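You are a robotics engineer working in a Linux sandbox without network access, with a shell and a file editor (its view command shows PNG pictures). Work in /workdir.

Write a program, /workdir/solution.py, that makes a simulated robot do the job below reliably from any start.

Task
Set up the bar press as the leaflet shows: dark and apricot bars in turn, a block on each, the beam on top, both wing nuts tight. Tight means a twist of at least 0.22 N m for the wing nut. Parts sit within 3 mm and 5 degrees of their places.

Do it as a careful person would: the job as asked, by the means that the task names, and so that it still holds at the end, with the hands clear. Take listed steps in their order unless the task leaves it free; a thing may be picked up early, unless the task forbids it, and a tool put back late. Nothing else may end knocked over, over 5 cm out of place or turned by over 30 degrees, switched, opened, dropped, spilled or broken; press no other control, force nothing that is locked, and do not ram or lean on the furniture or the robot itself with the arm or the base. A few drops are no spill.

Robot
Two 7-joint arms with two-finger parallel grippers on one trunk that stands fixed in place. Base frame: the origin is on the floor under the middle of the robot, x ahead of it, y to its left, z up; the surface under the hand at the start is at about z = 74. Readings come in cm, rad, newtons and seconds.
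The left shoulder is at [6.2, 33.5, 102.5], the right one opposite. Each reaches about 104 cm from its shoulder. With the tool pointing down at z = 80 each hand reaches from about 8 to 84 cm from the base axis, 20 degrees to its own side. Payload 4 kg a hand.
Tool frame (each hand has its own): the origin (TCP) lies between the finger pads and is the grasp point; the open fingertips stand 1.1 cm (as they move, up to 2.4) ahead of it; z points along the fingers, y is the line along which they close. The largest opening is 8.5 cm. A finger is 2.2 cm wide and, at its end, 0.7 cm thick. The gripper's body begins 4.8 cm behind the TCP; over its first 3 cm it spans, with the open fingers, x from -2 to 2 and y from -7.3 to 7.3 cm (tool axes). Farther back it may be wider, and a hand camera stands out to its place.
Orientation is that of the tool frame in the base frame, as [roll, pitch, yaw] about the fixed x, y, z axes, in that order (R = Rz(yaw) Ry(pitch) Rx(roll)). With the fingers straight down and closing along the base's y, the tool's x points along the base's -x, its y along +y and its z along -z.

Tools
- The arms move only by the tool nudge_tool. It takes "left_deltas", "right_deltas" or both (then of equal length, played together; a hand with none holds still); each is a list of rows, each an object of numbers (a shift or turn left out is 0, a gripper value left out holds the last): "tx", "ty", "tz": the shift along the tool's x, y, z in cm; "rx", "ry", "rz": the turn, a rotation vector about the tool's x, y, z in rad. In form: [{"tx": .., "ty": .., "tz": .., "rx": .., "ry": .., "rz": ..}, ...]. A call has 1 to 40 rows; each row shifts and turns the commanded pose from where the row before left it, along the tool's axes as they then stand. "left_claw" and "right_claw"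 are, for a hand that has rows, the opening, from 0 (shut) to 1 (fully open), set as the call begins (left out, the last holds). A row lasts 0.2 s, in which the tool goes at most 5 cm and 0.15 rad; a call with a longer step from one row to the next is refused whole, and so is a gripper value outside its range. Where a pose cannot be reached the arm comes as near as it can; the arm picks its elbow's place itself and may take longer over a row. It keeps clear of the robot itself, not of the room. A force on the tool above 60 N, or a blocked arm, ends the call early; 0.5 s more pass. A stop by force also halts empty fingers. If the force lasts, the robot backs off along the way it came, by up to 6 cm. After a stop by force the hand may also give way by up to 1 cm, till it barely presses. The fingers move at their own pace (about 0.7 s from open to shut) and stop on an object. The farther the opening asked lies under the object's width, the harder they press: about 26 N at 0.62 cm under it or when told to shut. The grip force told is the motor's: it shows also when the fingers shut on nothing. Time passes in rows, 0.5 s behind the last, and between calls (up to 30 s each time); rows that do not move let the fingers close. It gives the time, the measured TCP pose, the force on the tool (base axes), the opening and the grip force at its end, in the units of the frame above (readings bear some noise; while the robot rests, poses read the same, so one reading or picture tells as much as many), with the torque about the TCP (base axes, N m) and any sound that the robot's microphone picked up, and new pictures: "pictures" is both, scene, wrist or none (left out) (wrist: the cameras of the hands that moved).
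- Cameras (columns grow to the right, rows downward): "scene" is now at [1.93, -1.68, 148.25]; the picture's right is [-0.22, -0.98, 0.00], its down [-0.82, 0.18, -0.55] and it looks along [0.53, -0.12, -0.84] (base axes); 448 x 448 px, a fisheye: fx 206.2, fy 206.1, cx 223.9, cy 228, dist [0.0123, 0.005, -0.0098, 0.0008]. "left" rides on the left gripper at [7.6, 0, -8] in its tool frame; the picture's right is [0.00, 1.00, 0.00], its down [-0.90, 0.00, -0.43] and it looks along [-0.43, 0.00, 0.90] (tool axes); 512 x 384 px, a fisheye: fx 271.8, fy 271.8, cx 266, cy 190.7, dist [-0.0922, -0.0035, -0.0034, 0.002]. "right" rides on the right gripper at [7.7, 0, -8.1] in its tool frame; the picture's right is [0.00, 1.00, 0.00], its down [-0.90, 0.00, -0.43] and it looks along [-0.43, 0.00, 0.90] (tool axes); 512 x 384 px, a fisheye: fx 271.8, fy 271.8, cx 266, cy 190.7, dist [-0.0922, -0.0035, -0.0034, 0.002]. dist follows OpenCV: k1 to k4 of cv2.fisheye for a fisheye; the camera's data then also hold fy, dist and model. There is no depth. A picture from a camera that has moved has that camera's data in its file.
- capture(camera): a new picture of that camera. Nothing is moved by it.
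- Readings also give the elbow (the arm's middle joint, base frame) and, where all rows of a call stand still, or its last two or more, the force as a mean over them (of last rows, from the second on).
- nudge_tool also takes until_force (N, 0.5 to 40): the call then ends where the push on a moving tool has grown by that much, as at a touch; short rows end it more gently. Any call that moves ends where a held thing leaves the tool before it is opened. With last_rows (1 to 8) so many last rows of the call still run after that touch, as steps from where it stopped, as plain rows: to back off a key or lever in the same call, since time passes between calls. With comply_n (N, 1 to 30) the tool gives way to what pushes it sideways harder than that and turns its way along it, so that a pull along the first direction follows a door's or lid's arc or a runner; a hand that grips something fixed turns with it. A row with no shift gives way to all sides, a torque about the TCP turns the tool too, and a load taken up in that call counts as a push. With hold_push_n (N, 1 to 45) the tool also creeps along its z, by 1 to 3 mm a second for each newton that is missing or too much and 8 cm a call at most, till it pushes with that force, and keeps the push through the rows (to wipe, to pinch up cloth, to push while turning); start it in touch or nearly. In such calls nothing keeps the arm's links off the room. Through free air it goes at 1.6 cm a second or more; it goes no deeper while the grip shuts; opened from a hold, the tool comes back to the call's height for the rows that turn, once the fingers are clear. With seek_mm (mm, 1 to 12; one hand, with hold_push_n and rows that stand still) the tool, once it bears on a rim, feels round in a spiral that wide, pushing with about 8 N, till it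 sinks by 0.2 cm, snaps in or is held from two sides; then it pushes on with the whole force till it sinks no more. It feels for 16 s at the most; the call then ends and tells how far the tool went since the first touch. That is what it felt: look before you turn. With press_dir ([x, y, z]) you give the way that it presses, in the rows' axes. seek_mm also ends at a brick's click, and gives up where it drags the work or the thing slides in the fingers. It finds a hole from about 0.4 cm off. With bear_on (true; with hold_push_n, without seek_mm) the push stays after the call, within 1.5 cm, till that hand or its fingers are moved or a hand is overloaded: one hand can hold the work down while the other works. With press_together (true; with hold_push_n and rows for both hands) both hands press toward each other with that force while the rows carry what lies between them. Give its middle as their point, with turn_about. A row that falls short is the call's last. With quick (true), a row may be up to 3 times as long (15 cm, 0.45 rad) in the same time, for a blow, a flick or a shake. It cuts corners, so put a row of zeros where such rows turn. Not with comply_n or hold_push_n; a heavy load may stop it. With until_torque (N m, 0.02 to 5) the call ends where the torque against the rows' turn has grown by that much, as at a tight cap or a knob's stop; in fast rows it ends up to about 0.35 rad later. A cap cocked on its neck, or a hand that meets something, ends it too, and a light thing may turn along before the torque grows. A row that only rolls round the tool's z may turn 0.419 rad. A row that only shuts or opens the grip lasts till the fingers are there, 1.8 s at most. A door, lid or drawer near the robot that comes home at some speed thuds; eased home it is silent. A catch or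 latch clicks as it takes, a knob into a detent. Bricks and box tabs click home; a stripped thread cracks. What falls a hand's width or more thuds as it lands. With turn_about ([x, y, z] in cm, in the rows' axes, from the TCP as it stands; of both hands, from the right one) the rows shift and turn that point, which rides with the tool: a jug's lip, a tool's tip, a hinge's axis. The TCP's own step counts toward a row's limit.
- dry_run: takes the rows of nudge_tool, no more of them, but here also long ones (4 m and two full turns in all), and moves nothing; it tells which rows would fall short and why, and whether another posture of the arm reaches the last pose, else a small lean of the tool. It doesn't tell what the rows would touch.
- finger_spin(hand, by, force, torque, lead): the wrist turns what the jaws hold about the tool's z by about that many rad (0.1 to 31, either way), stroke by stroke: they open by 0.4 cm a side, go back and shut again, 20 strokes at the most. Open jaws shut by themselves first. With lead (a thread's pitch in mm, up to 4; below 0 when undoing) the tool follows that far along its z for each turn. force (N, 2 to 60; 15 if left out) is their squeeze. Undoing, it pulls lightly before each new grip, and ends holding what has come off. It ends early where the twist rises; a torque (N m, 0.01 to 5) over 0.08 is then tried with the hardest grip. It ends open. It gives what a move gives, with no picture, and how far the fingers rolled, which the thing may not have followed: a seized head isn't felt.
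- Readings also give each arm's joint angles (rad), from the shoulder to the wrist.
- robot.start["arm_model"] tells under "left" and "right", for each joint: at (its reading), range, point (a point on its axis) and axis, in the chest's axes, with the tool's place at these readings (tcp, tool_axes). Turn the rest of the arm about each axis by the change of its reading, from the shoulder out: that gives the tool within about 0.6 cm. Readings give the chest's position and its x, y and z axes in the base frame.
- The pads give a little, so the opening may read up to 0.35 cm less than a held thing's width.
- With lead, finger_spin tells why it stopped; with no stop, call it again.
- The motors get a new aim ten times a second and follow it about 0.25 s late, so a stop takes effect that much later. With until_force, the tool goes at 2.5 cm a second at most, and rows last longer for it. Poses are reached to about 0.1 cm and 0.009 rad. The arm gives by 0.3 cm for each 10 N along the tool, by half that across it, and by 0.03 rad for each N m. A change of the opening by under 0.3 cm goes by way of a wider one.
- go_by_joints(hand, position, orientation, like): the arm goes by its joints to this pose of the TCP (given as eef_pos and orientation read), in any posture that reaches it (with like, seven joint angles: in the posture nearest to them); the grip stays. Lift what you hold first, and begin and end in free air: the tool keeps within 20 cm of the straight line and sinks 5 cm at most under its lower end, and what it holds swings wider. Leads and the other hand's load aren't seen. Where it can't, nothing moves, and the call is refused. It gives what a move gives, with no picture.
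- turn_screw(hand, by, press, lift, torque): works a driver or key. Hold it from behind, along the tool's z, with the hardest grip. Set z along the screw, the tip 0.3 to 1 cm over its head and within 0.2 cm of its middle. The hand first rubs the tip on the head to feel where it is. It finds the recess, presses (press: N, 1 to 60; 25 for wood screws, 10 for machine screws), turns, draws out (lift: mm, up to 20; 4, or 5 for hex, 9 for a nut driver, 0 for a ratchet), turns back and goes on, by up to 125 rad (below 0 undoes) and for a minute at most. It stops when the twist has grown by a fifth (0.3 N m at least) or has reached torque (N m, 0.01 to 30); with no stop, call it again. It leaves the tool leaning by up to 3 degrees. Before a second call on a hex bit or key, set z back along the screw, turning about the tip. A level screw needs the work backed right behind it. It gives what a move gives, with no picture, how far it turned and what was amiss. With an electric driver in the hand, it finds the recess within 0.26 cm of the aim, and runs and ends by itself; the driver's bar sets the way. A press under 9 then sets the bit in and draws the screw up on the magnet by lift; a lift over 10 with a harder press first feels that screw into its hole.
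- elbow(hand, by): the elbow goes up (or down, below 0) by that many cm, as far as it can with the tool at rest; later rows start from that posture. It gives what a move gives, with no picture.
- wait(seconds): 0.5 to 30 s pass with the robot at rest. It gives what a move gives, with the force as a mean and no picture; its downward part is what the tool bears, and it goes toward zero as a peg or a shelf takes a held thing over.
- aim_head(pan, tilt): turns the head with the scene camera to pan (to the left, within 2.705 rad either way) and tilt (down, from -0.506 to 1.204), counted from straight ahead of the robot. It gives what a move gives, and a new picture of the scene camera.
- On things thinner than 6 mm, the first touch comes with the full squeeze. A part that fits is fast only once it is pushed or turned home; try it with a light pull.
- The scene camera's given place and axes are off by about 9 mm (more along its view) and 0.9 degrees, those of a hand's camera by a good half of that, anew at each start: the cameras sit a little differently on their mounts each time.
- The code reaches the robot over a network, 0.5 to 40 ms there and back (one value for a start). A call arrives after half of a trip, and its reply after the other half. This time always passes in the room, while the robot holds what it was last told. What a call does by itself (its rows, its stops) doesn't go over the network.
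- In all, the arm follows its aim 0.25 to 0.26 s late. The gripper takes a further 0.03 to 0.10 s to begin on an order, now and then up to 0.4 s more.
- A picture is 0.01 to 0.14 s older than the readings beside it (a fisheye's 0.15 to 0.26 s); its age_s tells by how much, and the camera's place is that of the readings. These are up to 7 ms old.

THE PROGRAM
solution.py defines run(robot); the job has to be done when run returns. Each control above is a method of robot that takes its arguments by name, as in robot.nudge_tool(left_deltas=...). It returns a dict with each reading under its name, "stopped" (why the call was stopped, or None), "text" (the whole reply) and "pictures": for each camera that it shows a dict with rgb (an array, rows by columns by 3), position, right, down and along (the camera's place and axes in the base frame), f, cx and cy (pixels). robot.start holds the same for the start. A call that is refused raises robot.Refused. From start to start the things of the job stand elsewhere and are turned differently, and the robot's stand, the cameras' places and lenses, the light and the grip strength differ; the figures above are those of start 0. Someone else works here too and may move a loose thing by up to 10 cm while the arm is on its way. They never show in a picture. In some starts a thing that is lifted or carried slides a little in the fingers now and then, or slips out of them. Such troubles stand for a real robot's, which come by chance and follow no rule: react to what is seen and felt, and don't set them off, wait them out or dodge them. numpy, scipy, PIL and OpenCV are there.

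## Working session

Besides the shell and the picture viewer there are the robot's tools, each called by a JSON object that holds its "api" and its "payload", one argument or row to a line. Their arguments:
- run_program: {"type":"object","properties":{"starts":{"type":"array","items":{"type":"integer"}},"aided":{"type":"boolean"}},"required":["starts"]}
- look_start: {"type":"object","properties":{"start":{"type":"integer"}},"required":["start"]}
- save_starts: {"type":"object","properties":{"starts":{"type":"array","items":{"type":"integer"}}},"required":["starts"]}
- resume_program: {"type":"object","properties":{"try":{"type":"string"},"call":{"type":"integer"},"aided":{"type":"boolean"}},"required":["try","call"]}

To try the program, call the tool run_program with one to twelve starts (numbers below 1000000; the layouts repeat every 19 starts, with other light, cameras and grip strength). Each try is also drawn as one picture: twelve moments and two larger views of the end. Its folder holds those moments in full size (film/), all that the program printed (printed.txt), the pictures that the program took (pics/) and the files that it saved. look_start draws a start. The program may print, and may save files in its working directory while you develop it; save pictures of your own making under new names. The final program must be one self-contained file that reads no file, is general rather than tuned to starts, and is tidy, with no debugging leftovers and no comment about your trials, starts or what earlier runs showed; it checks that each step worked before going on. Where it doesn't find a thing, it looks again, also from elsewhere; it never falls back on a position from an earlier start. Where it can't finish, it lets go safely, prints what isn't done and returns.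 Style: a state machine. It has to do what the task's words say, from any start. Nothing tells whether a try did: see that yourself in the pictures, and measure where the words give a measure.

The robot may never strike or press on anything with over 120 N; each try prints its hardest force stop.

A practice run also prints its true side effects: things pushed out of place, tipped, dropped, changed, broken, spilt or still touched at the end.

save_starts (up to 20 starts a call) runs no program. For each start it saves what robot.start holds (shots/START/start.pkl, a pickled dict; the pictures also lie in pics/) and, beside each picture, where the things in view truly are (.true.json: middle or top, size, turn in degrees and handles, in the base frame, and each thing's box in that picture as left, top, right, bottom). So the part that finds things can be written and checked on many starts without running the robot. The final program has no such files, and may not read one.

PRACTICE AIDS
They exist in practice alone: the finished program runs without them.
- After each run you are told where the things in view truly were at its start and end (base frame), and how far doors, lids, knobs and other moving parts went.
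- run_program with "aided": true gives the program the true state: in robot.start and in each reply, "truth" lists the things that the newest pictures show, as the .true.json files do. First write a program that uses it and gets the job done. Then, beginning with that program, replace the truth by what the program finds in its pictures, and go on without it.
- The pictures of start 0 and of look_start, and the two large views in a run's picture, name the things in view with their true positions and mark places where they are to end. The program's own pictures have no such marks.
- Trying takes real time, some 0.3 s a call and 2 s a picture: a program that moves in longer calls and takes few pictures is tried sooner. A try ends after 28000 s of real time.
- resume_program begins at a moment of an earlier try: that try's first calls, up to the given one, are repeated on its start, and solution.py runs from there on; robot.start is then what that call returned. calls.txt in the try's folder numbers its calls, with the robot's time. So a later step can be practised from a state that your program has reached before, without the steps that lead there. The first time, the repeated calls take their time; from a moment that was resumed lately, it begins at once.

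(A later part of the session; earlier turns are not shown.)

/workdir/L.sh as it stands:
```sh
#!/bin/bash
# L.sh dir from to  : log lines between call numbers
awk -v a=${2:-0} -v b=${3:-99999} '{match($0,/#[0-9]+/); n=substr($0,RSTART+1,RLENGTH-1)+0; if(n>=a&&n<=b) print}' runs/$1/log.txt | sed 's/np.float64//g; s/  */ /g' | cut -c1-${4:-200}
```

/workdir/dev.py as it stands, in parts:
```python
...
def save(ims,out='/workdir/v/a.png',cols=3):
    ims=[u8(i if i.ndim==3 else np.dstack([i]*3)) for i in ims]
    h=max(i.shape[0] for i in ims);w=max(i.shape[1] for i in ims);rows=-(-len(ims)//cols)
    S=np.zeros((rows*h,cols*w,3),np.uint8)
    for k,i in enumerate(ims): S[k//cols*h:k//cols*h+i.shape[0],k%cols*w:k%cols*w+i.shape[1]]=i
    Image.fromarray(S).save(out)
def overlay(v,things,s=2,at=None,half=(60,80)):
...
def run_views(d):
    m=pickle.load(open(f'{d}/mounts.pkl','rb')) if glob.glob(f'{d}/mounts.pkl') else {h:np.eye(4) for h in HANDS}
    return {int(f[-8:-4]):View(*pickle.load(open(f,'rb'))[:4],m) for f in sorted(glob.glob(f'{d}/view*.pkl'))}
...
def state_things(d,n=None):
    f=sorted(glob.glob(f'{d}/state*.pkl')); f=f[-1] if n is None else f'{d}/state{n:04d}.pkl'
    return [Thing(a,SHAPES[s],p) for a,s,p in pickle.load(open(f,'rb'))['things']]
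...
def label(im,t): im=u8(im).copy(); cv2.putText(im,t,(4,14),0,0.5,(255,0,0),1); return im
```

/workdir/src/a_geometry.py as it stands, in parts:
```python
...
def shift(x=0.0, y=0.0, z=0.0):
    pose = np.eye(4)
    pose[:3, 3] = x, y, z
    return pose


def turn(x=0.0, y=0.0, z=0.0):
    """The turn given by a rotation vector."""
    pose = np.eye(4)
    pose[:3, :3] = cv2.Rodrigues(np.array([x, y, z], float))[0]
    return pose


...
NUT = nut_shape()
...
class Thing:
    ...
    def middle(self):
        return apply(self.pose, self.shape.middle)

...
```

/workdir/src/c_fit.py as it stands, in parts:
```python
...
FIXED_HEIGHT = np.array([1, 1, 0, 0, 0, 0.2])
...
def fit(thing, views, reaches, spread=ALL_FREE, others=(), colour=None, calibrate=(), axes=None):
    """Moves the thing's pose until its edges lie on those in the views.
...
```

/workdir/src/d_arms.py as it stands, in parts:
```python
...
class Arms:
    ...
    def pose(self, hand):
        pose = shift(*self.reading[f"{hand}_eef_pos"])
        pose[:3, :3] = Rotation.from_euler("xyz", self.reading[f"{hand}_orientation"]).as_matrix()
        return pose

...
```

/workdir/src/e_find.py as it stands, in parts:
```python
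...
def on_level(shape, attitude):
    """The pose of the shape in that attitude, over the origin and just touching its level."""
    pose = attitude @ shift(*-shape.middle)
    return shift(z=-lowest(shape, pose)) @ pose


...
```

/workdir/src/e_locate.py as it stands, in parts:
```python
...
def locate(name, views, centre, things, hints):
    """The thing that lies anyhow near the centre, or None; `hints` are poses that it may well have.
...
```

```bash
cd /workdir; sed -n 300,600p src/h_job.py; cat devrun.py; cat dev.py
```

```text
        before = held.pose  # dev
        match = fit(held, [view], (6, 3, 2), np.array([0.01, 0.03, 0.01, 0, 0.001, 0.004]), axes=view.tool)
        log("  load", match, (inverse(view.tool) @ held.pose @ inverse(before) @ view.tool)[:3, 3] * 10, rotation_vector(inverse(view.tool) @ held.pose @ inverse(before) @ view.tool) * 1000)
        if match < 0.33 and not self.setbacks:
            raise Setback(f"the {held.name} seems to have shifted in the fingers")
        self.loads[hand].pose = inverse(view.tool) @ held.pose
        match = fit(base, [view], (6, 3, 2), FIXED_HEIGHT * 0.03, self.fitted() + [held])
        log("  base", match, (inverse(self.base.pose) @ base.pose)[:3, 3] * 10, heading(inverse(self.base.pose) @ base.pose) * 1000)
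        if match < 0.45:
            raise Setback("the base is not where it was")
        self.move_base(base.pose)
        for place in self.places[:2]:
            if place.part:
                place.part.pose = self.base.pose @ place.seat
                others = [part for part in self.fitted() if part is not place.part] + [held, self.base]
                fit(place.part, [view], (4, 2, 2), FIXED_HEIGHT * 0.05, others)
                log("  wall", (inverse(self.base.pose @ place.seat) @ place.part.pose)[:3, 3] * 10, heading(inverse(self.base.pose @ place.seat) @ place.part.pose) * 1000)

    def align(self):
        if not self.carry(self.tool_at(self.place.entry + self.place.dip + 0.7, self.place.slant)):
            raise Setback(f"the {self.part.name} met the press too early")
        return self.start_nut if self.place.name == "nut" else self.insert

    def enter(self):
        """Tries the spots round the place one by one, till the load sinks in."""
        hand, place = self.transfer.hand, self.place
        rim = place.entry + place.dip
        for count, (x, y) in enumerate(place.probes):
            if count % 3 == 0:
                self.measure()
            leading = self.seat()[:3, 3] + (WALL.high[0] * (place.name == "wall"), 0, 0)
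            tip = apply(inverse(self.tool_at(0)) @ self.base.pose, leading)
            if self.arms.settle(hand, self.tool_at(rim + 0.3, shift(x, y) @ place.slant), tip):
                log_state(f"settled {x, y}")
                self.feel(hand, (0, 0, -0.8), 2.5, 0.15)
            log_state("entered")
            self.check_load()
            if self.height() < rim - 0.3:
                return
            if self.height() > rim + 0.25:
                raise Setback(f"the {place.name} met the press too early")
            self.arms.nudge({hand: self.arms.steps(hand, (0, 0, 0.5), 0.5)})
        raise Setback(f"the {place.name} does not go in")

    def insert(self):
        """A wall goes in with one end first, slides to the groove's end, and is then set level and outward."""
        hand, place = self.transfer.hand, self.place
        self.enter()
        if place.name == "wall":
            along = self.base.pose[:3, 0]
            self.feel(hand, 0.7 * along, 2.5, 0.1)
            log_state("slid")
            ahead = (self.held(hand).pose - self.tool_at(0) @ self.loads[hand].pose)[:3, 3]
            self.arms.move({hand: [shift(*ahead - 0.03 * along - (0, 0, 0.35)) @ self.tool_at(0)]}, speed=0.3, until_force=4)
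            log_state("level")
        release = self.transfer.goal[2, 3] - (self.base.pose @ place.seat)[2, 3] if place.drop else -0.3
        self.feel(hand, (0, 0, release - self.height()), 5, 0.2)
        log_state("seated")
        if place.name == "wall":
            self.feel(hand, 0.25 * (self.base.pose @ place.seat)[:3, 1], 2.0, 0.1)
        self.let_go(self.base.pose @ self.seat(), 0.3)
        return self.press_home

    def press_home(self):
        """Presses on the part with shut fingers, and so feels whether it is at the right height."""
        hand, part = self.transfer.hand, self.part
        self.arms.set_opening(hand, 0)
        tips = np.array([(x, 0, fingertip_reach(0)) for x in (-1.1, 1.1)])
        top = apply(part.pose, (0, 0, part.shape.high[2]))[2]

        def standing():
            return apply(self.arms.pose(hand), tips)[:, 2].min() - top

        self.feel(hand, (0, 0, -standing() - 0.5), 5, 0.3)
        height = standing()
        log("  pressed", height)
        if abs(height) > 0.25:
            raise Setback(f"the {part.name} is not seated")
        self.place.part = part
        self.go(hand, [shift(z=3) @ self.arms.pose(hand)], speed=1.5)
        return self.choose

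    # ------------------------------------------------------------ the nuts

    def start_nut(self):
        hand, arms = self.transfer.hand, self.arms
        arms.roll(hand, -2.5 - arms.rolled(hand))
        self.transfer.goal = self.held(hand).pose
        self.measure()
        arms.settle(hand, self.tool_at(self.place.entry + 0.4), self.loads[hand].pose[:3, 3])
        log_state("settled")
        touched = self.feel(hand, (0, 0, -0.9), 2.5, 0.15)
        log_state("touched")
        self.check_load()
        if not touched or self.height() > self.place.entry + 0.25:
            raise Setback("the nut does not sit on the stud")
        arms.roll(hand, 4.1, 0.25, hold_push_n=3)
        log_state("turned")
        if not self.is_threaded():
            raise Setback("the nut's thread has not caught")
        return self.tighten

    def is_threaded(self):
        """Tries the nut with a light pull."""
        holds = self.feel(self.transfer.hand, (0, 0, 0.4), 3, 0.1)
        self.check_load()
        return holds

    def twist(self):
        """The torque with which the nut resists."""
        hand = self.transfer.hand
        return -self.arms.torque(hand) @ self.arms.pose(hand)[:3, 2]

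    def tighten(self):
        """Half a turn a stroke, following the thread, until the twist stays up."""
        hand, arms = self.transfer.hand, self.arms
        height, turned = self.height(), np.pi
        self.part = self.held(hand)
        del self.loads[hand]
        for _ in range(30):
            sink = np.clip(height, 0, THREAD_PITCH * turned / (2 * np.pi))
            height -= sink
            arms.set_opening(hand, 5.4)
            back = np.pi if arms.rolled(hand) > 0 else 0
            arms.nudge({hand: [{"tz": sink}] + [{"rz": -back / 8}] * 8})
            arms.set_opening(hand, 0)
            self.check_load()
            before = arms.pose(hand)
            stopped = arms.roll(hand, np.pi, 0.4 if height > 0.25 else 0.12, until_torque=0.25)
            turned = abs(rotation_vector(inverse(before) @ arms.pose(hand))[2])
            log("  stroke", height, turned, bool(stopped), arms.opening(hand), arms.force(hand), arms.torque(hand), arms.joints(hand))
            for _ in range(10 if stopped or self.twist() > 0.12 else 0):
                arms.nudge({hand: [{"rz": 0.05}] + [{}] * 3})
                log("    twist", self.twist(), arms.opening(hand), arms.force(hand))
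                if self.twist() > TIGHT_TWIST:
                    return self.leave_nut(height)
        raise Setback("the nut does not get tight")

    def leave_nut(self, height):
        hand = self.transfer.hand
        if height > 0.45:
            raise Setback("the nut is stuck above the beam")
        self.arms.set_opening(hand, 5.4)
        self.place.part = replace(self.part, pose=self.base.pose @ self.place.seat)
        self.things.append(self.place.part)
        self.go(hand, [self.arms.pose(hand) @ shift(z=-4)], speed=1.5)
        return self.choose

    # ------------------------------------------------------------ setbacks and the end

    def back_away(self, hand):
        if hand in self.loads:
            goal = shift(z=3) @ self.arms.pose(hand)
        else:
            goal = self.arms.pose(hand) @ shift(z=-3)
            if self.arms.opening(hand) > 0.1:
                self.arms.set_opening(hand, self.arms.opening(hand) + 0.6)
        if self.arms.move({hand: [goal]}, speed=1.5):  # the first move after a slip ends at once
            self.go(hand, [goal], speed=1.5)

    def recover(self):
        """Backs away, and goes on from what the hands still hold."""
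        self.arms.wait()
        if self.transfer:
            self.failures[self.transfer.hand, self.transfer.grip] += 0.5
        if self.loads and not self.has_grip():
            self.part, self.loads = self.held(self.transfer.hand), {}
            log("lost at", self.part.middle)
        for hand in sorted(self.busy, key=lambda hand: (hand in self.loads, hand)):
            self.back_away(hand)
        if self.patience <= 0:
            return self.give_up
        if self.place is None:
            return self.survey
        if self.place.part:
            return self.choose
        if self.loads:
            return self.resight
        return self.restock if self.setbacks % 4 == 3 or self.misses == 1 else self.search

    def resight(self):
        """The free hand sees anew where the base stands."""
        views = self.look_round(self.base.pose[:3, 3], 27, [other_hand(self.transfer.hand)])
        guesses = [replace(self.base)] + find("base", views, around(self.base.middle, 26), self.named("mat"), 1)
        matches = [refine(guess, views, self.fitted(), FIXED_HEIGHT) for guess in guesses]
        log("resight", matches, [guess.middle - self.base.middle for guess in guesses])
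        if max(matches) > 0.5:
            poses = same_poses(BASE, guesses[np.argmax(matches)].pose)
            self.move_base(min(poses, key=lambda pose: gap(pose, self.base.pose)[1]))
        return self.examine

    def restock(self):
        for hand in HANDS:
            self.park(hand)
        self.views = self.sweep()
        return self.take_stock

    def search(self):
        """Looks round the spot where the part was last, or farther off after a miss. It may lie anyhow."""
        name, angle = self.place.name, 2.4 * self.misses
        self.things, self.transfer = self.apart_from(self.part), None
        spot = self.part.middle if self.part else self.origins.get(name, self.base.middle)
        centre = np.r_[(spot[:2] + 13 * min(self.misses, 1) * np.array([np.cos(angle), np.sin(angle)])).clip(*self.area.T), MAT_Z + 2.6]
        self.views = self.look_round(centre, 24, sides=SIX_SIDES)
        seats = {place: self.base.pose @ place.seat for place in self.open_places() if place.name == name}
        hints = [seat for seat in seats.values() if np.linalg.norm((seat[:3, 3] - centre)[:2]) < 10]
        if name == "nut":
            hints = [seat @ shift(z=z) @ turn(z=yaw) for seat in hints for z in (0.3, 0.9) for yaw in np.arange(0, np.pi, np.pi / 8)]
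        hints += [thing.pose for thing in find(name, self.views, around(centre, 18), self.things, 1)]
        part = locate(name, self.views, centre, self.things, hints)
        self.misses = 0 if part else self.misses + 1
        if not part:
            raise Setback(f"no {name} is to be seen")
        for place, seat in seats.items():
            seated = any(np.all(np.array(gap(pose, seat)) < (0.5, 0.15)) for pose in same_poses(part.shape, part.pose))
            if seated and name not in ("wall", "nut") and self.failures[place] < 2:
                self.place, self.part = place, part
                return self.reach_seat
        return self.go_for(right_way_up(part))

    def reach_seat(self):
        """Brings a hand over a part that has fallen into its place."""
        self.failures[self.place] += 1
        self.part.pose = self.base.pose @ self.seat()
        self.things.append(self.part)
        self.transfer = self.plan_fitting(replace(self.part, pose=shift(z=6) @ self.part.pose))
        if not self.transfer:
            raise Setback(f"no hand reaches the {self.part.name} in its place")
        self.travel(self.transfer.hand, self.transfer.goal @ self.transfer.grip.pose @ shift(z=-3), 0)
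        return self.press_home

    def give_up(self):
        """Puts what the hand holds down on a clear spot of the mat, or else right where it is."""
        if not self.loads:
            return self.finish
        hand = self.transfer.hand
        self.part = self.held(hand)
        transfer = self.plan_setting_down(self.part, self.free_poses(self.part), attitude_of(self.part))
        if transfer and self.patience > -12:
            self.transfer = transfer
            return self.set_down
        self.feel(hand, (0, 0, TABLE_Z - lowest(self.part.shape, self.part.pose)), 4)
        self.let_go(self.held(hand).pose, 0.5)
        return self.finish

    def finish(self):
        for hand in HANDS:
            self.park(hand)

    def report(self):
        missing = Counter(place.name for place in self.open_places())
        if missing:
            print("Not done: " + ", ".join(f"{count} x {name}" for name, count in missing.items()) + " not fitted.")
        else:
            print("The press is set up and both wing nuts are tight.")


def run(robot):
    job = Job(robot)
    state = job.survey
    while state:
        state = job.step(state)
    job.report()
import pickle, os, time, traceback, json, random
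np.set_printoptions(precision=2, suppress=True, linewidth=200)
RACK=Shape([box(4.9, 2.2, (-4.4, -3.4))], spacing=20)
LOG = open('log.txt', 'w')
JOB = []
def log(*a):
    print(f"[{JOB[0].arms.reading['clock']:.0f}s #{JOB[0].arms.robot.calls}]", *[round(float(x), 3) if isinstance(x, (float, np.floating)) else x for x in a], file=LOG, flush=True)
def log_state(tag):
    self = JOB[0]; hand = self.transfer.hand
    seat, axes = self.tool_at(0), self.base.pose[:3, :3]
    step = self.arms.pose(hand) @ inverse(seat)
    held = self.held(hand).pose; want = seat @ self.loads[hand].pose
    log("  " + tag, (held[:3, 3] - want[:3, 3]) @ axes * 10, (rotation_vector(step) @ axes * 1000).round(), self.arms.force(hand) @ axes, bool(self.arms.reading["stopped"]), self.arms.opening(hand))
class Counted:
    def __init__(self, robot): self.r, self.calls, self.start, self.Refused = robot, 0, robot.start, robot.Refused
    def __getattr__(self, name):
        def call(**k):
            self.calls += 1
            reply = getattr(self.r, name)(**k)
            if name == 'capture':
                A = JOB[0].arms; h = k['camera']
                pickle.dump((reply['pictures'][h], h, A.pose(h), A.opening(h), reply.get('truth')), open(f'view{self.calls:04d}.pkl', 'wb'))
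            elif reply.get('sound') or 'thud' in reply.get('text', '') or 'crack' in reply.get('text', ''):
                log('SOUND', reply.get('sound'))
            return reply
        return call
SHAPES = dict(BASE=BASE, WALL=WALL, PLATE=PLATE, BAR=BAR, BLOCK=BLOCK, BEAM=BEAM, NUT=NUT, MAT=MAT, TRAY=TRAY, LEAFLET=LEAFLET, RACK=RACK, WRACK=RACKS[WALL], PRACK=RACKS[PLATE], TABLE=TABLE.shape, SB=SHOULDER_BAR.shape)
def dump(job):
    nm = {id(v): k for k, v in SHAPES.items()}
    idx = lambda t: next((i for i, x in enumerate(job.things) if x is t), None)
    pickle.dump(job.arms.mounts, open('mounts.pkl', 'wb'))
    pickle.dump(dict(things=[(t.name, nm[id(t.shape)], t.pose) for t in job.things], mounts=dict(job.arms.mounts), parts=[idx(p.part) for p in job.places],
                     part=job.part and (idx(job.part), job.part.name, nm[id(job.part.shape)], job.part.pose), place=job.place and job.places.index(job.place),
                     loads={h: t.pose for h, t in job.loads.items()}, transfer=job.transfer and (job.transfer.hand, job.transfer.grip.pose, job.transfer.grip.width, job.transfer.goal, job.transfer.purpose),
                     state=job.now, events=dict(job.events), area=job.area, busy=job.busy, start={k: v for k, v in job.arms.reading.items() if k != 'pictures'}, calls=job.arms.robot.calls),
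                open(f'state{job.arms.robot.calls:04d}.pkl', 'wb'))
def restore(robot, path):
    d = pickle.load(open(path, 'rb'))
    c = Counted(robot); c.start = {**d['start'], **robot.start, 'pictures': pickle.load(open('/workdir/shots/0/start.pkl', 'rb'))['pictures']}; c.calls = d['calls']
    job = DevJob(c); JOB.append(job)
    job.things = [Thing(n, SHAPES[s], p) for n, s, p in d['things']]
    job.arms.mounts.update(d['mounts']); job.area = d['area']; job.busy = d['busy']; job.base, = job.named('base'); job.events = d['events']
    for p, i in zip(job.places, d['parts']): p.part = None if i is None else job.things[i]
    if d['place'] is not None: job.place = job.places[d['place']]
    if d['part']: i, n, s, p = d['part']; job.part = Thing(n, SHAPES[s], p) if i is None else job.things[i]
    job.loads = {h: replace(job.part, pose=p) for h, p in d['loads'].items()}
    if d['transfer']: h, g, w, goal, purpose = d['transfer']; job.transfer = Transfer(job.part, h, Grip(g, w, 0), goal, 0, purpose)
    return job, getattr(job, d['state'])
START = os.getcwd().split('start')[-1]
SCEN = json.load(open('/workdir/scen.json')).get(START, '')
class DevJob(Job):
    """SCEN: 'index[event]' list of the places to do; events: l/m/a/h/f drops, s slide, b base off"""
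    def __init__(self, robot):
        super().__init__(robot)
        items = [(int(''.join(c for c in i if c.isdigit())), ''.join(c for c in i if c.isalpha())) for i in SCEN.split()]
        self.todo = [k for k, _ in items] or list(range(18)); self.events = {k: e for k, e in items if e}; self.rnd = random.Random(int(START))
    def open_places(self): return [self.places[k] for k in self.todo if self.places[k].part is None]
    def align(self):
        k = self.places.index(self.place); e = self.events.get(k, ''); self.events[k] = e[1:]; e = e[:1]
        if not e: return super().align()
        A, hand, rnd = self.arms, self.transfer.hand, self.rnd; wide = claw(hand, self.transfer.grip.width + 0.5)
        goal = self.tool_at(self.place.entry + self.place.dip + 0.7, self.place.slant); log('INJECT', e)
        if e == 's':
            self.loads[hand].pose = shift(rnd.uniform(-.4, .4), 0, rnd.uniform(-.3, .3)) @ turn(y=rnd.uniform(-.08, .08)) @ self.loads[hand].pose; return super().align()
        if e == 'b':
            self.move_base(shift(rnd.uniform(-4, 4), rnd.uniform(-4, 4)) @ self.base.pose @ turn(z=0.1)); self.make_plan(); return super().align()
        if e == 'l':
            A.move({hand: [shift(rnd.uniform(-1, 1), rnd.uniform(-1, 1), rnd.uniform(1, 3)) @ A.pose(hand)]}, speed=1.0)
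            A.nudge({hand: A.steps(hand, (0, -1, 2), 0.8)}, **wide)
        elif e == 'm':
            route = self.route(hand, shift(z=2) @ goal); self.go(hand, route[:1])
            P = A.leg(hand, A.pose(hand), route[-1], 4.5); k = int(len(P) * rnd.uniform(0.2, 0.6))
            self.go(hand, [P[k]]); A.move({hand: [P[min(k + 3, len(P) - 1)]]}, **wide)
        elif e == 'f':
            spot = rnd.choice(self.free_poses(self.part)[:30]); t = shift(*spot[:2, 3], 86) @ turn(x=0.5) @ shift(*-A.pose(hand)[:3, 3]) @ A.pose(hand)
            self.travel(hand, t); A.set_opening(hand, self.transfer.grip.width + 2)
        else:
            off = shift(rnd.uniform(-1, 1), rnd.uniform(-1, 1), 2) if e == 'h' else shift(z=0.5)
            self.travel(hand, off @ goal); A.set_opening(hand, self.transfer.grip.width + 0.5)
        A.wait(); self.feel(hand, (0, 0, 2), 8); A.set_opening(hand, 0); self.check_load(); return super().align()
def run(robot):
    if robot.start['clock'] > 1:
        job, state = restore(robot, open('/workdir/resume.txt').read().strip())
    else:
        job = DevJob(Counted(robot)); JOB.append(job); state = job.survey
    while state:
        job.now = state.__name__
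        if job.now in ('choose', 'search', 'examine', 'hand_over', 'set_down'): dump(job)
        if job.now not in ('choose', 'inspect', 'pick', 'align', 'insert', 'press_home'): log('>', job.now)
        try:
            state = job.step(state)
        except Exception:
            log(traceback.format_exc()); print(traceback.format_exc()[-300:]); break
    log("END", len(job.fitted())); job.report()
import pickle,glob,json,time,traceback
for f in sorted(glob.glob('/workdir/src/*.py')): exec(compile(open(f).read(),f,'exec'))
from PIL import Image
RACK=Shape([box(4.9, 2.2, (-4.4, -3.4))], spacing=20)
np.set_printoptions(precision=2,suppress=True,linewidth=160)
def load(path):
    L=pickle.load(open(path,'rb')); m={v[1]:inverse(v[2])@camera_pose(v[0]) for v in L[::-1]}
    return [View(*v,m) for v in L],m
def truth(s):
    seen={}
    for c in ('scene','left','right'):
        for t in json.load(open(f'/workdir/shots/{s%19}/pics/000_{c}.true.json'))['things']: seen[(t['name'],tuple(t['centre']))]=t
    return list(seen.values())
def u8(a): return np.clip(a,0,255).astype(np.uint8)
def save(ims,out='/workdir/v/a.png',cols=3):
    ims=[u8(i if i.ndim==3 else np.dstack([i]*3)) for i in ims]
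    h=max(i.shape[0] for i in ims);w=max(i.shape[1] for i in ims);rows=-(-len(ims)//cols)
    S=np.zeros((rows*h,cols*w,3),np.uint8)
    for k,i in enumerate(ims): S[k//cols*h:k//cols*h+i.shape[0],k%cols*w:k%cols*w+i.shape[1]]=i
    Image.fromarray(S).save(out)
def overlay(v,things,s=2,at=None,half=(60,80)):
    im=u8(cv2.resize(v.rgb,None,fx=s,fy=s,interpolation=cv2.INTER_CUBIC)).copy()
    for t in things:
        P=apply(t.pose,t.shape.points); P=P[v.sees(P,things)]
        for u in v.project(P): cv2.circle(im,tuple(int(a) for a in np.round((u*s+(s-1)/2)*4)),3,(0,255,0),-1,cv2.LINE_AA,2)
    if at is not None:
        u=np.clip(v.project(np.array(at,float)),0,511);u=(u*s).astype(int);b=200*s;im=cv2.copyMakeBorder(im,b,b,b,b,0)
        im=im[u[1]+b-half[0]*s:u[1]+b+half[0]*s,u[0]+b-half[1]*s:u[0]+b+half[1]*s]
    return im
def data(s):
    V,m=load(sorted(glob.glob(f'/workdir/runs/00[89]_start{s}/views.pkl'))[-1])
    import os
    if os.path.exists(f'/workdir/v/mounts{s}.pkl'): m.update(pickle.load(open(f'/workdir/v/mounts{s}.pkl','rb'))[0])
    return V
LAY=[s for s in range(19) if s!=1]
def things_of(s):
    sh={k:v.shape for k,v in KINDS.items()}; sh['rack']=RACK; sh['rack wall']=RACKS[WALL]; sh['rack plate']=RACKS[PLATE]; sh['table']=TABLE.shape; sh['shoulder bar']=SHOULDER_BAR.shape
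    return [Thing('rack' if n[:4]=='rack' else n,sh[n],p) for n,p in pickle.load(open(f'/workdir/v/things{s}.pkl','rb'))]
def run_views(d):
    m=pickle.load(open(f'{d}/mounts.pkl','rb')) if glob.glob(f'{d}/mounts.pkl') else {h:np.eye(4) for h in HANDS}
    return {int(f[-8:-4]):View(*pickle.load(open(f,'rb'))[:4],m) for f in sorted(glob.glob(f'{d}/view*.pkl'))}
def facing(v,c,half=3.2,res=55,normal=None,up=(0,0,1)):
    """picture rectified on a plane through c; red ticks every cm"""
    n=unit(v.camera[:3,3]-c) if normal is None else unit(np.array(normal,float)); r=unit(np.cross(up,n)); u=np.cross(n,r)
    t=np.arange(-half,half,1/res); G=c+t[None,:,None]*r-t[:,None,None]*u
    px=v.project(G).astype(np.float32); im=u8(cv2.remap(v.rgb,px[...,0],px[...,1],cv2.INTER_CUBIC)).copy()
    for k in np.arange(-int(half),int(half)+.1,.5):
        i=int(round((k+half)*res)); L=4+6*(k%1==0)+8*(k==0)
        if 0<=i<len(t): im[:L,i]=im[i,:L]=im[-L:,i]=im[i,-L:]=(255,0,0)
    return im
SHAPES = dict(BASE=BASE, WALL=WALL, PLATE=PLATE, BAR=BAR, BLOCK=BLOCK, BEAM=BEAM, NUT=NUT, MAT=MAT, TRAY=TRAY, LEAFLET=LEAFLET, RACK=RACK, WRACK=RACKS[WALL], PRACK=RACKS[PLATE], TABLE=TABLE.shape, SB=SHOULDER_BAR.shape)
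def state_things(d,n=None):
    f=sorted(glob.glob(f'{d}/state*.pkl')); f=f[-1] if n is None else f'{d}/state{n:04d}.pkl'
    return [Thing(a,SHAPES[s],p) for a,s,p in pickle.load(open(f,'rb'))['things']]
def job_of(d,n=None):
    f=sorted(glob.glob(f'{d}/state*.pkl')); f=f[-1] if n is None else f'{d}/state{n:04d}.pkl'
    D=pickle.load(open(f,'rb'))
    class R: start={**D['start'],'pictures':pickle.load(open('/workdir/shots/0/start.pkl','rb'))['pictures']}
    job=Job(R); job.arms.mounts.update(D['mounts']); job.things=[Thing(a,SHAPES[s],p) for a,s,p in D['things']]; job.base,=job.named('base'); job.area=D['area']
    for p,i in zip(job.places,D['parts']): p.part=None if i is None else job.things[i]
    if D.get('place') is not None: job.place=job.places[D['place']]
    if D.get('part'): i,n,s,p=D['part']; job.part=Thing(n,SHAPES[s],p) if i is None else job.things[i]
    job.loads={h:replace(job.part,pose=p) for h,p in D.get('loads',{}).items()}
    if D.get('transfer'): h,g,w,goal,purpose=D['transfer']; job.transfer=Transfer(job.part,h,Grip(g,w,0),goal,0,purpose)
    return job
def log(*a): print(*a)
def drops(pat='runs/029_start*'):
    out=[]
    for f in sorted(glob.glob(pat+'/drop*.pkl')):
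        d=f.rsplit('/',1)[0]; D=pickle.load(open(f,'rb')); m=pickle.load(open(f'{d}/mounts.pkl','rb'))
        D['views']=lambda d=d,D=D,m=m:[View(*pickle.load(open(g,'rb')),m) for g in sorted(glob.glob(f'{d}/view*.pkl')) if D['first']<int(g[-8:-4])<=D['last']]
        D['things']=lambda d=d,D=D:state_things(d,D['last']); D['id']=d.split('start')[1]+':'+D['item']; out.append(D)
    return out
def label(im,t): im=u8(im).copy(); cv2.putText(im,t,(4,14),0,0.5,(255,0,0),1); return im
```

```bash
cd /workdir; ./L.sh 031_start31 0 99999 220 | grep -n -i -A6 "plan.*4\.\(1\|24\)" | head -90; cat t6.py
```

```text
274:[1239s #700] plan set down right 4.24 2.372 at [ 58.27 -43.87 75.04] tilt 67.418 grip [0. 0.95 2.95] [-0. -0.57 -0.82]
275-[1253s #704] hover 0.206 [-0.17 0.08 0. ] True
276-[1253s #704] SETBACK pick the nut is not where it was
277-[1253s #704] > recover
278-[1256s #707] > search
279-[1278s #725] locate nut 1 [(11, 1.21, 0.67, 1.81, [57.8, -44.5, 74.9]), (1, 1.21, 0.67, 1.81, [57.8, -44.5, 74.9]), (0, 1.21, 0.67, 1.8, [57.8, -44.5, 74.9])]
280:[1278s #725] plan set down right 4.1 4.975 at [ 57.76 -44.47 74.93] tilt 92.579 grip [0.64 1.66 2.03] [-0.34 -0.89 -0.31]
281-[1306s #729] hover 0.565 [0.08 0.08 0. ] True
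282-[1314s #735] at grip [-0.12 -0.06 0.02] [ 0. 0.1 -0.5] 
283-[1316s #736] closed [-0.16 -0.15 -0.37] [ 0.6 -0.4 4.1] 2.76 20.0
284-[1316s #736] SETBACK pick the nut is not between the fingers
285-[1316s #736] > recover
286-[1319s #739] > search
--
288:[1347s #757] plan set down right 4.1 3.821 at [ 57.47 -44.14 74.91] tilt 92.281 grip [0.63 1.64 1.89] [-0.35 -0.9 -0.24]
289-[1381s #761] hover 0.597 [0.08 0.13 0. ] False
290-[1390s #767] at grip [ 0.05 -0.02 -0. ] [-0.1 -0.2 0.1] 
291-[1391s #768] closed [-0.04 -0.15 -0.41] [0.1 1.1 4.6] 2.81 19.6
292-[1391s #768] SETBACK pick the nut is not between the fingers
293-[1391s #768] > recover
294-[1395s #771] > restock
--
304:[1432s #800] plan set down right 4.1 3.91 at [ 57.13 -43.79 74.91] tilt 92.281 grip [0.66 1.69 1.9 ] [-0.35 -0.9 -0.24]
305-[1446s #804] hover 0.613 [0.13 0.11 0. ] False
306-[1453s #809] at grip [-0.09 -0.02 -0.06] [-0.7 0.4 0.2] 
307-[1454s #810] closed [-0.16 -0.16 -0.4 ] [-0.2 0.9 6.2] 2.85 19.5
308-[1454s #810] SETBACK pick the nut is not between the fingers
309-[1454s #810] > recover
310-[1458s #813] > search
exec(open('/workdir/dev.py').read())
import sys
def log(*a): pass
def job_for(s):
    class R: start=pickle.load(open(f'shots/{s}/start.pkl','rb'))
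    job=Job(R); job.things=things_of(s); job.base,=job.named('base'); return job
deg=lambda c:round(np.degrees(np.arccos(np.clip(c,-1,1))))
if __name__=='__main__':
  for s in map(int,sys.argv[1:]):
    job=job_for(s); out=[]; t0=time.time()
    for place in job.places:
        job.place=place; parts=job.loose(place.name)
        plans=[p for p in map(job.plan_fitting,parts) if p]
        if plans:
            p=min(plans,key=lambda p:p.cost); part=p.thing
            if p.cost>0.8: out.append(f'{place.name[0]}:{p.hand[0]}{p.cost:.1f}')
        elif parts:
            job.part=part=parts[0]; t1=time.time(); p=next(filter(None,job.ways(part)),None)
            out.append(f'[{place.name} {part.middle[:2].round()} {deg(part.pose[2,2])} {time.time()-t1:.0f}s -> '+(f'{p.purpose} {p.hand} w{p.grip.width} {p.goal[:2,3].round()} tilt{deg(abs(p.goal[2,2]))} leans {deg(-(part.pose@p.grip.pose)[2,2])},{deg(-(p.goal@p.grip.pose)[2,2])} c{p.cost:.1f}]' if p else 'NONE]'))
        else: out.append('missing'); part=Thing(place.name,KINDS[place.name].shape,np.eye(4)); job.things.append(part)
        part.pose=job.base.pose@place.seat; place.part=part
    print(s,round(time.time()-t0),' '.join(out),flush=True)
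```

```bash
cd /workdir; ls runs | tail -20; ls runs/031_start31 | head -30; ls runs/031_start31/pics | wc -l; ls runs/031_start31/film
```

```text
028_start5
029_start13
029_start15
029_start16
029_start17
029_start18
029_start2
029_start5
029_start6
030_start21
030_start24
030_start25
031_start19
031_start22
031_start27
031_start28
031_start29
031_start31
031_start32
031_start44
calls.txt
film
film.png
log.txt
mounts.pkl
pics
printed.txt
solution.py
state0039.pkl
state0074.pkl
state0108.pkl
state0136.pkl
state0164.pkl
state0196.pkl
state0227.pkl
state0258.pkl
state0292.pkl
state0325.pkl
state0344.pkl
state0370.pkl
state0375.pkl
state0407.pkl
state0441.pkl
state0472.pkl
state0506.pkl
state0537.pkl
state0571.pkl
state0601.pkl
state0689.pkl
state0707.pkl
382
00_0s.png
01_69s.png
02_144s.png
03_225s.png
04_312s.png
05_480s.png
06_678s.png
07_985s.png
08_1154s.png
09_1448s.png
10_1694s.png
11_1988s.png
```

```bash
cd /workdir; cat > t19.py <<'E'
exec(open('/workdir/dev.py').read())
d='runs/031_start31'
V=run_views(d); T=state_things(d,707)
print([ (t.name,t.middle.round(1).tolist()) for t in T if t.name in('mat','nut','tray','base')])
ks=[k for k in V if 707<k<=729]
c=np.array([57.76,-44.47,74.93])
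save([label(overlay(V[k],[],4,c,(40,45)),str(k)) for k in ks],cols=4)
E
python t19.py
```

```text
[('base', [51.4, 6.3, 80.7]), ('mat', [42.3, 0.9, 74.7]), ('tray', [53.3, -26.6, 76.0]), ('nut', [40.7, 5.3, 86.2]), ('nut', [58.3, -43.9, 75.0])]
```

View /workdir/v/a.png

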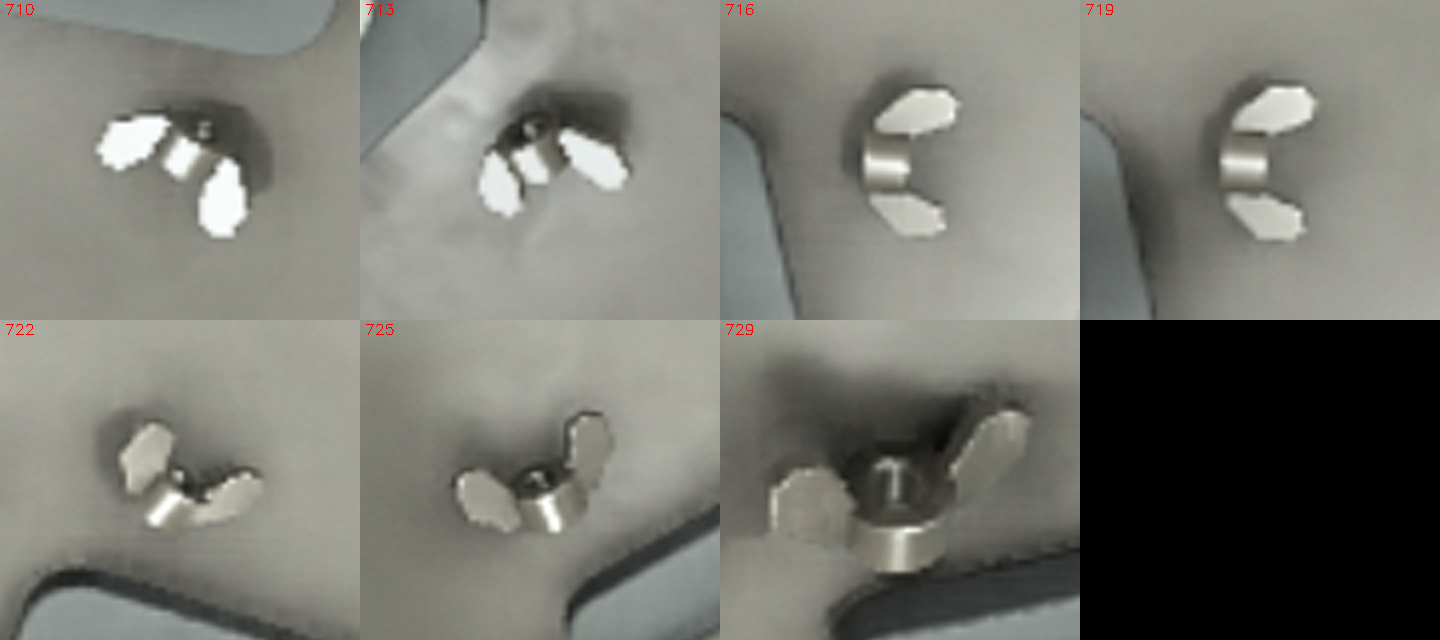

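```bash
cd /workdir; cat > t19.py <<'E'
exec(open('/workdir/dev.py').read())
d='runs/031_start31'
V=run_views(d); T=[t for t in state_things(d,707) if t.name!='nut']
for ks,c in (([k for k in V if 707<k<=729],(57.76,-44.47,78)),([k for k in V if 739<k<=761],(57.47,-44.14,78))):
    views=[V[k] for k in ks]
    n=locate('nut',views,np.array(c),T,[])
    print(n.pose, np.degrees(np.arcsin(n.pose[2,:3])))
    for p in (0.25,0.32,0.39):
        g=replace(n,pose=shift(*n.middle[:2],74)@turn(z=np.arctan2(n.pose[1,2],n.pose[0,2])+np.pi/2)@on_level(NUT,turn(x=np.pi/2)@turn(z=p*np.sign(n.pose[2,0]*n.pose[2,1]))))
        print(p,fit(g,views,(4,3,2,2),FIXED_HEIGHT),g.pose[:3,3])
E
python t19.py; grep -n "nut" runs/031_start28/log.txt | tail -12 | cut -c1-200
```

```text
  locate nut 0 [(0, 1.23, 0.64, 1.97, [57.8, -44.5, 74.9]), (7, 1.23, 0.64, 1.99, [57.8, -44.5, 74.9]), (11, 1.23, 0.63, 2.0, [57.8, -44.5, 74.9])]
[[  0.91  -0.33  -0.26  58.05]
 [ -0.26   0.05  -0.96 -43.43]
 [  0.33   0.94  -0.04  74.99]
 [  0.     0.     0.     1.  ]] [19.43 70.41 -2.39]
0.25 0.5916515426497277 [ 58.06 -43.46  74.87]
0.32 0.615032080659945 [ 58.07 -43.45  74.87]
0.39 0.5948196114708603 [ 58.06 -43.44  74.93]
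  locate nut 0 [(11, 1.28, 0.65, 2.1, [57.5, -44.1, 75.0]), (10, 1.27, 0.63, 2.12, [57.5, -44.1, 75.0]), (8, 1.27, 0.63, 2.11, [57.5, -44.1, 75.0])]
[[  0.84  -0.31  -0.45  57.96]
 [ -0.44   0.11  -0.89 -43.17]
 [  0.33   0.94  -0.05  75.03]
 [  0.     0.     0.     1.  ]] [19.23 70.57 -2.62]
0.25 0.5919324577861164 [ 57.96 -43.21  74.87]
0.32 0.6003770028275212 [ 57.96 -43.19  74.87]
0.39 0.5956232159847764 [ 57.96 -43.18  74.93]
566:[3229s #1615] SETBACK search there is no way to take the nut
569:[3276s #1636]   locate nut 0 [(6, 1.17, 0.68, 1.64, [38.0, -43.8, 74.9]), (5, 1.17, 0.67, 1.65, [38.0, -43.8, 74.9]), (8, 1.17, 0.67, 1.65, [38.0, -43.8, 74.9])]
570:[3276s #1636] SETBACK search there is no way to take the nut
573:[3322s #1657]   locate nut 0 [(11, 1.19, 0.69, 1.68, [38.0, -43.8, 74.9]), (6, 1.19, 0.69, 1.67, [38.0, -43.8, 74.9]), (0, 1.19, 0.69, 1.67, [38.0, -43.8, 74.9])]
574:[3322s #1657] SETBACK search there is no way to take the nut
584:[3364s #1680] nut [[38.0, -43.8, 74.9]]
585:[3378s #1689] inspect nut right [0.65] moved by [-0.01  0.06  0.  ]
586:[3378s #1689] SETBACK inspect there is no way to take the nut
589:[3406s #1710]   locate nut 0 [(6, 1.18, 0.69, 1.65, [38.0, -43.8, 74.9]), (7, 1.18, 0.68, 1.64, [38.0, -43.8, 74.9]), (4, 1.18, 0.68, 1.64, [38.0, -43.8, 74.9])]
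590:[3406s #1710] SETBACK search there is no way to take the nut
593:[3455s #1731]   locate nut 0 [(2, 1.2, 0.7, 1.67, [38.0, -43.9, 74.9]), (6, 1.2, 0.7, 1.67, [38.0, -43.9, 74.9]), (3, 1.2, 0.69, 1.67, [38.0, -43.9, 74.9])]
594:[3455s #1731] SETBACK search there is no way to take the nut
```

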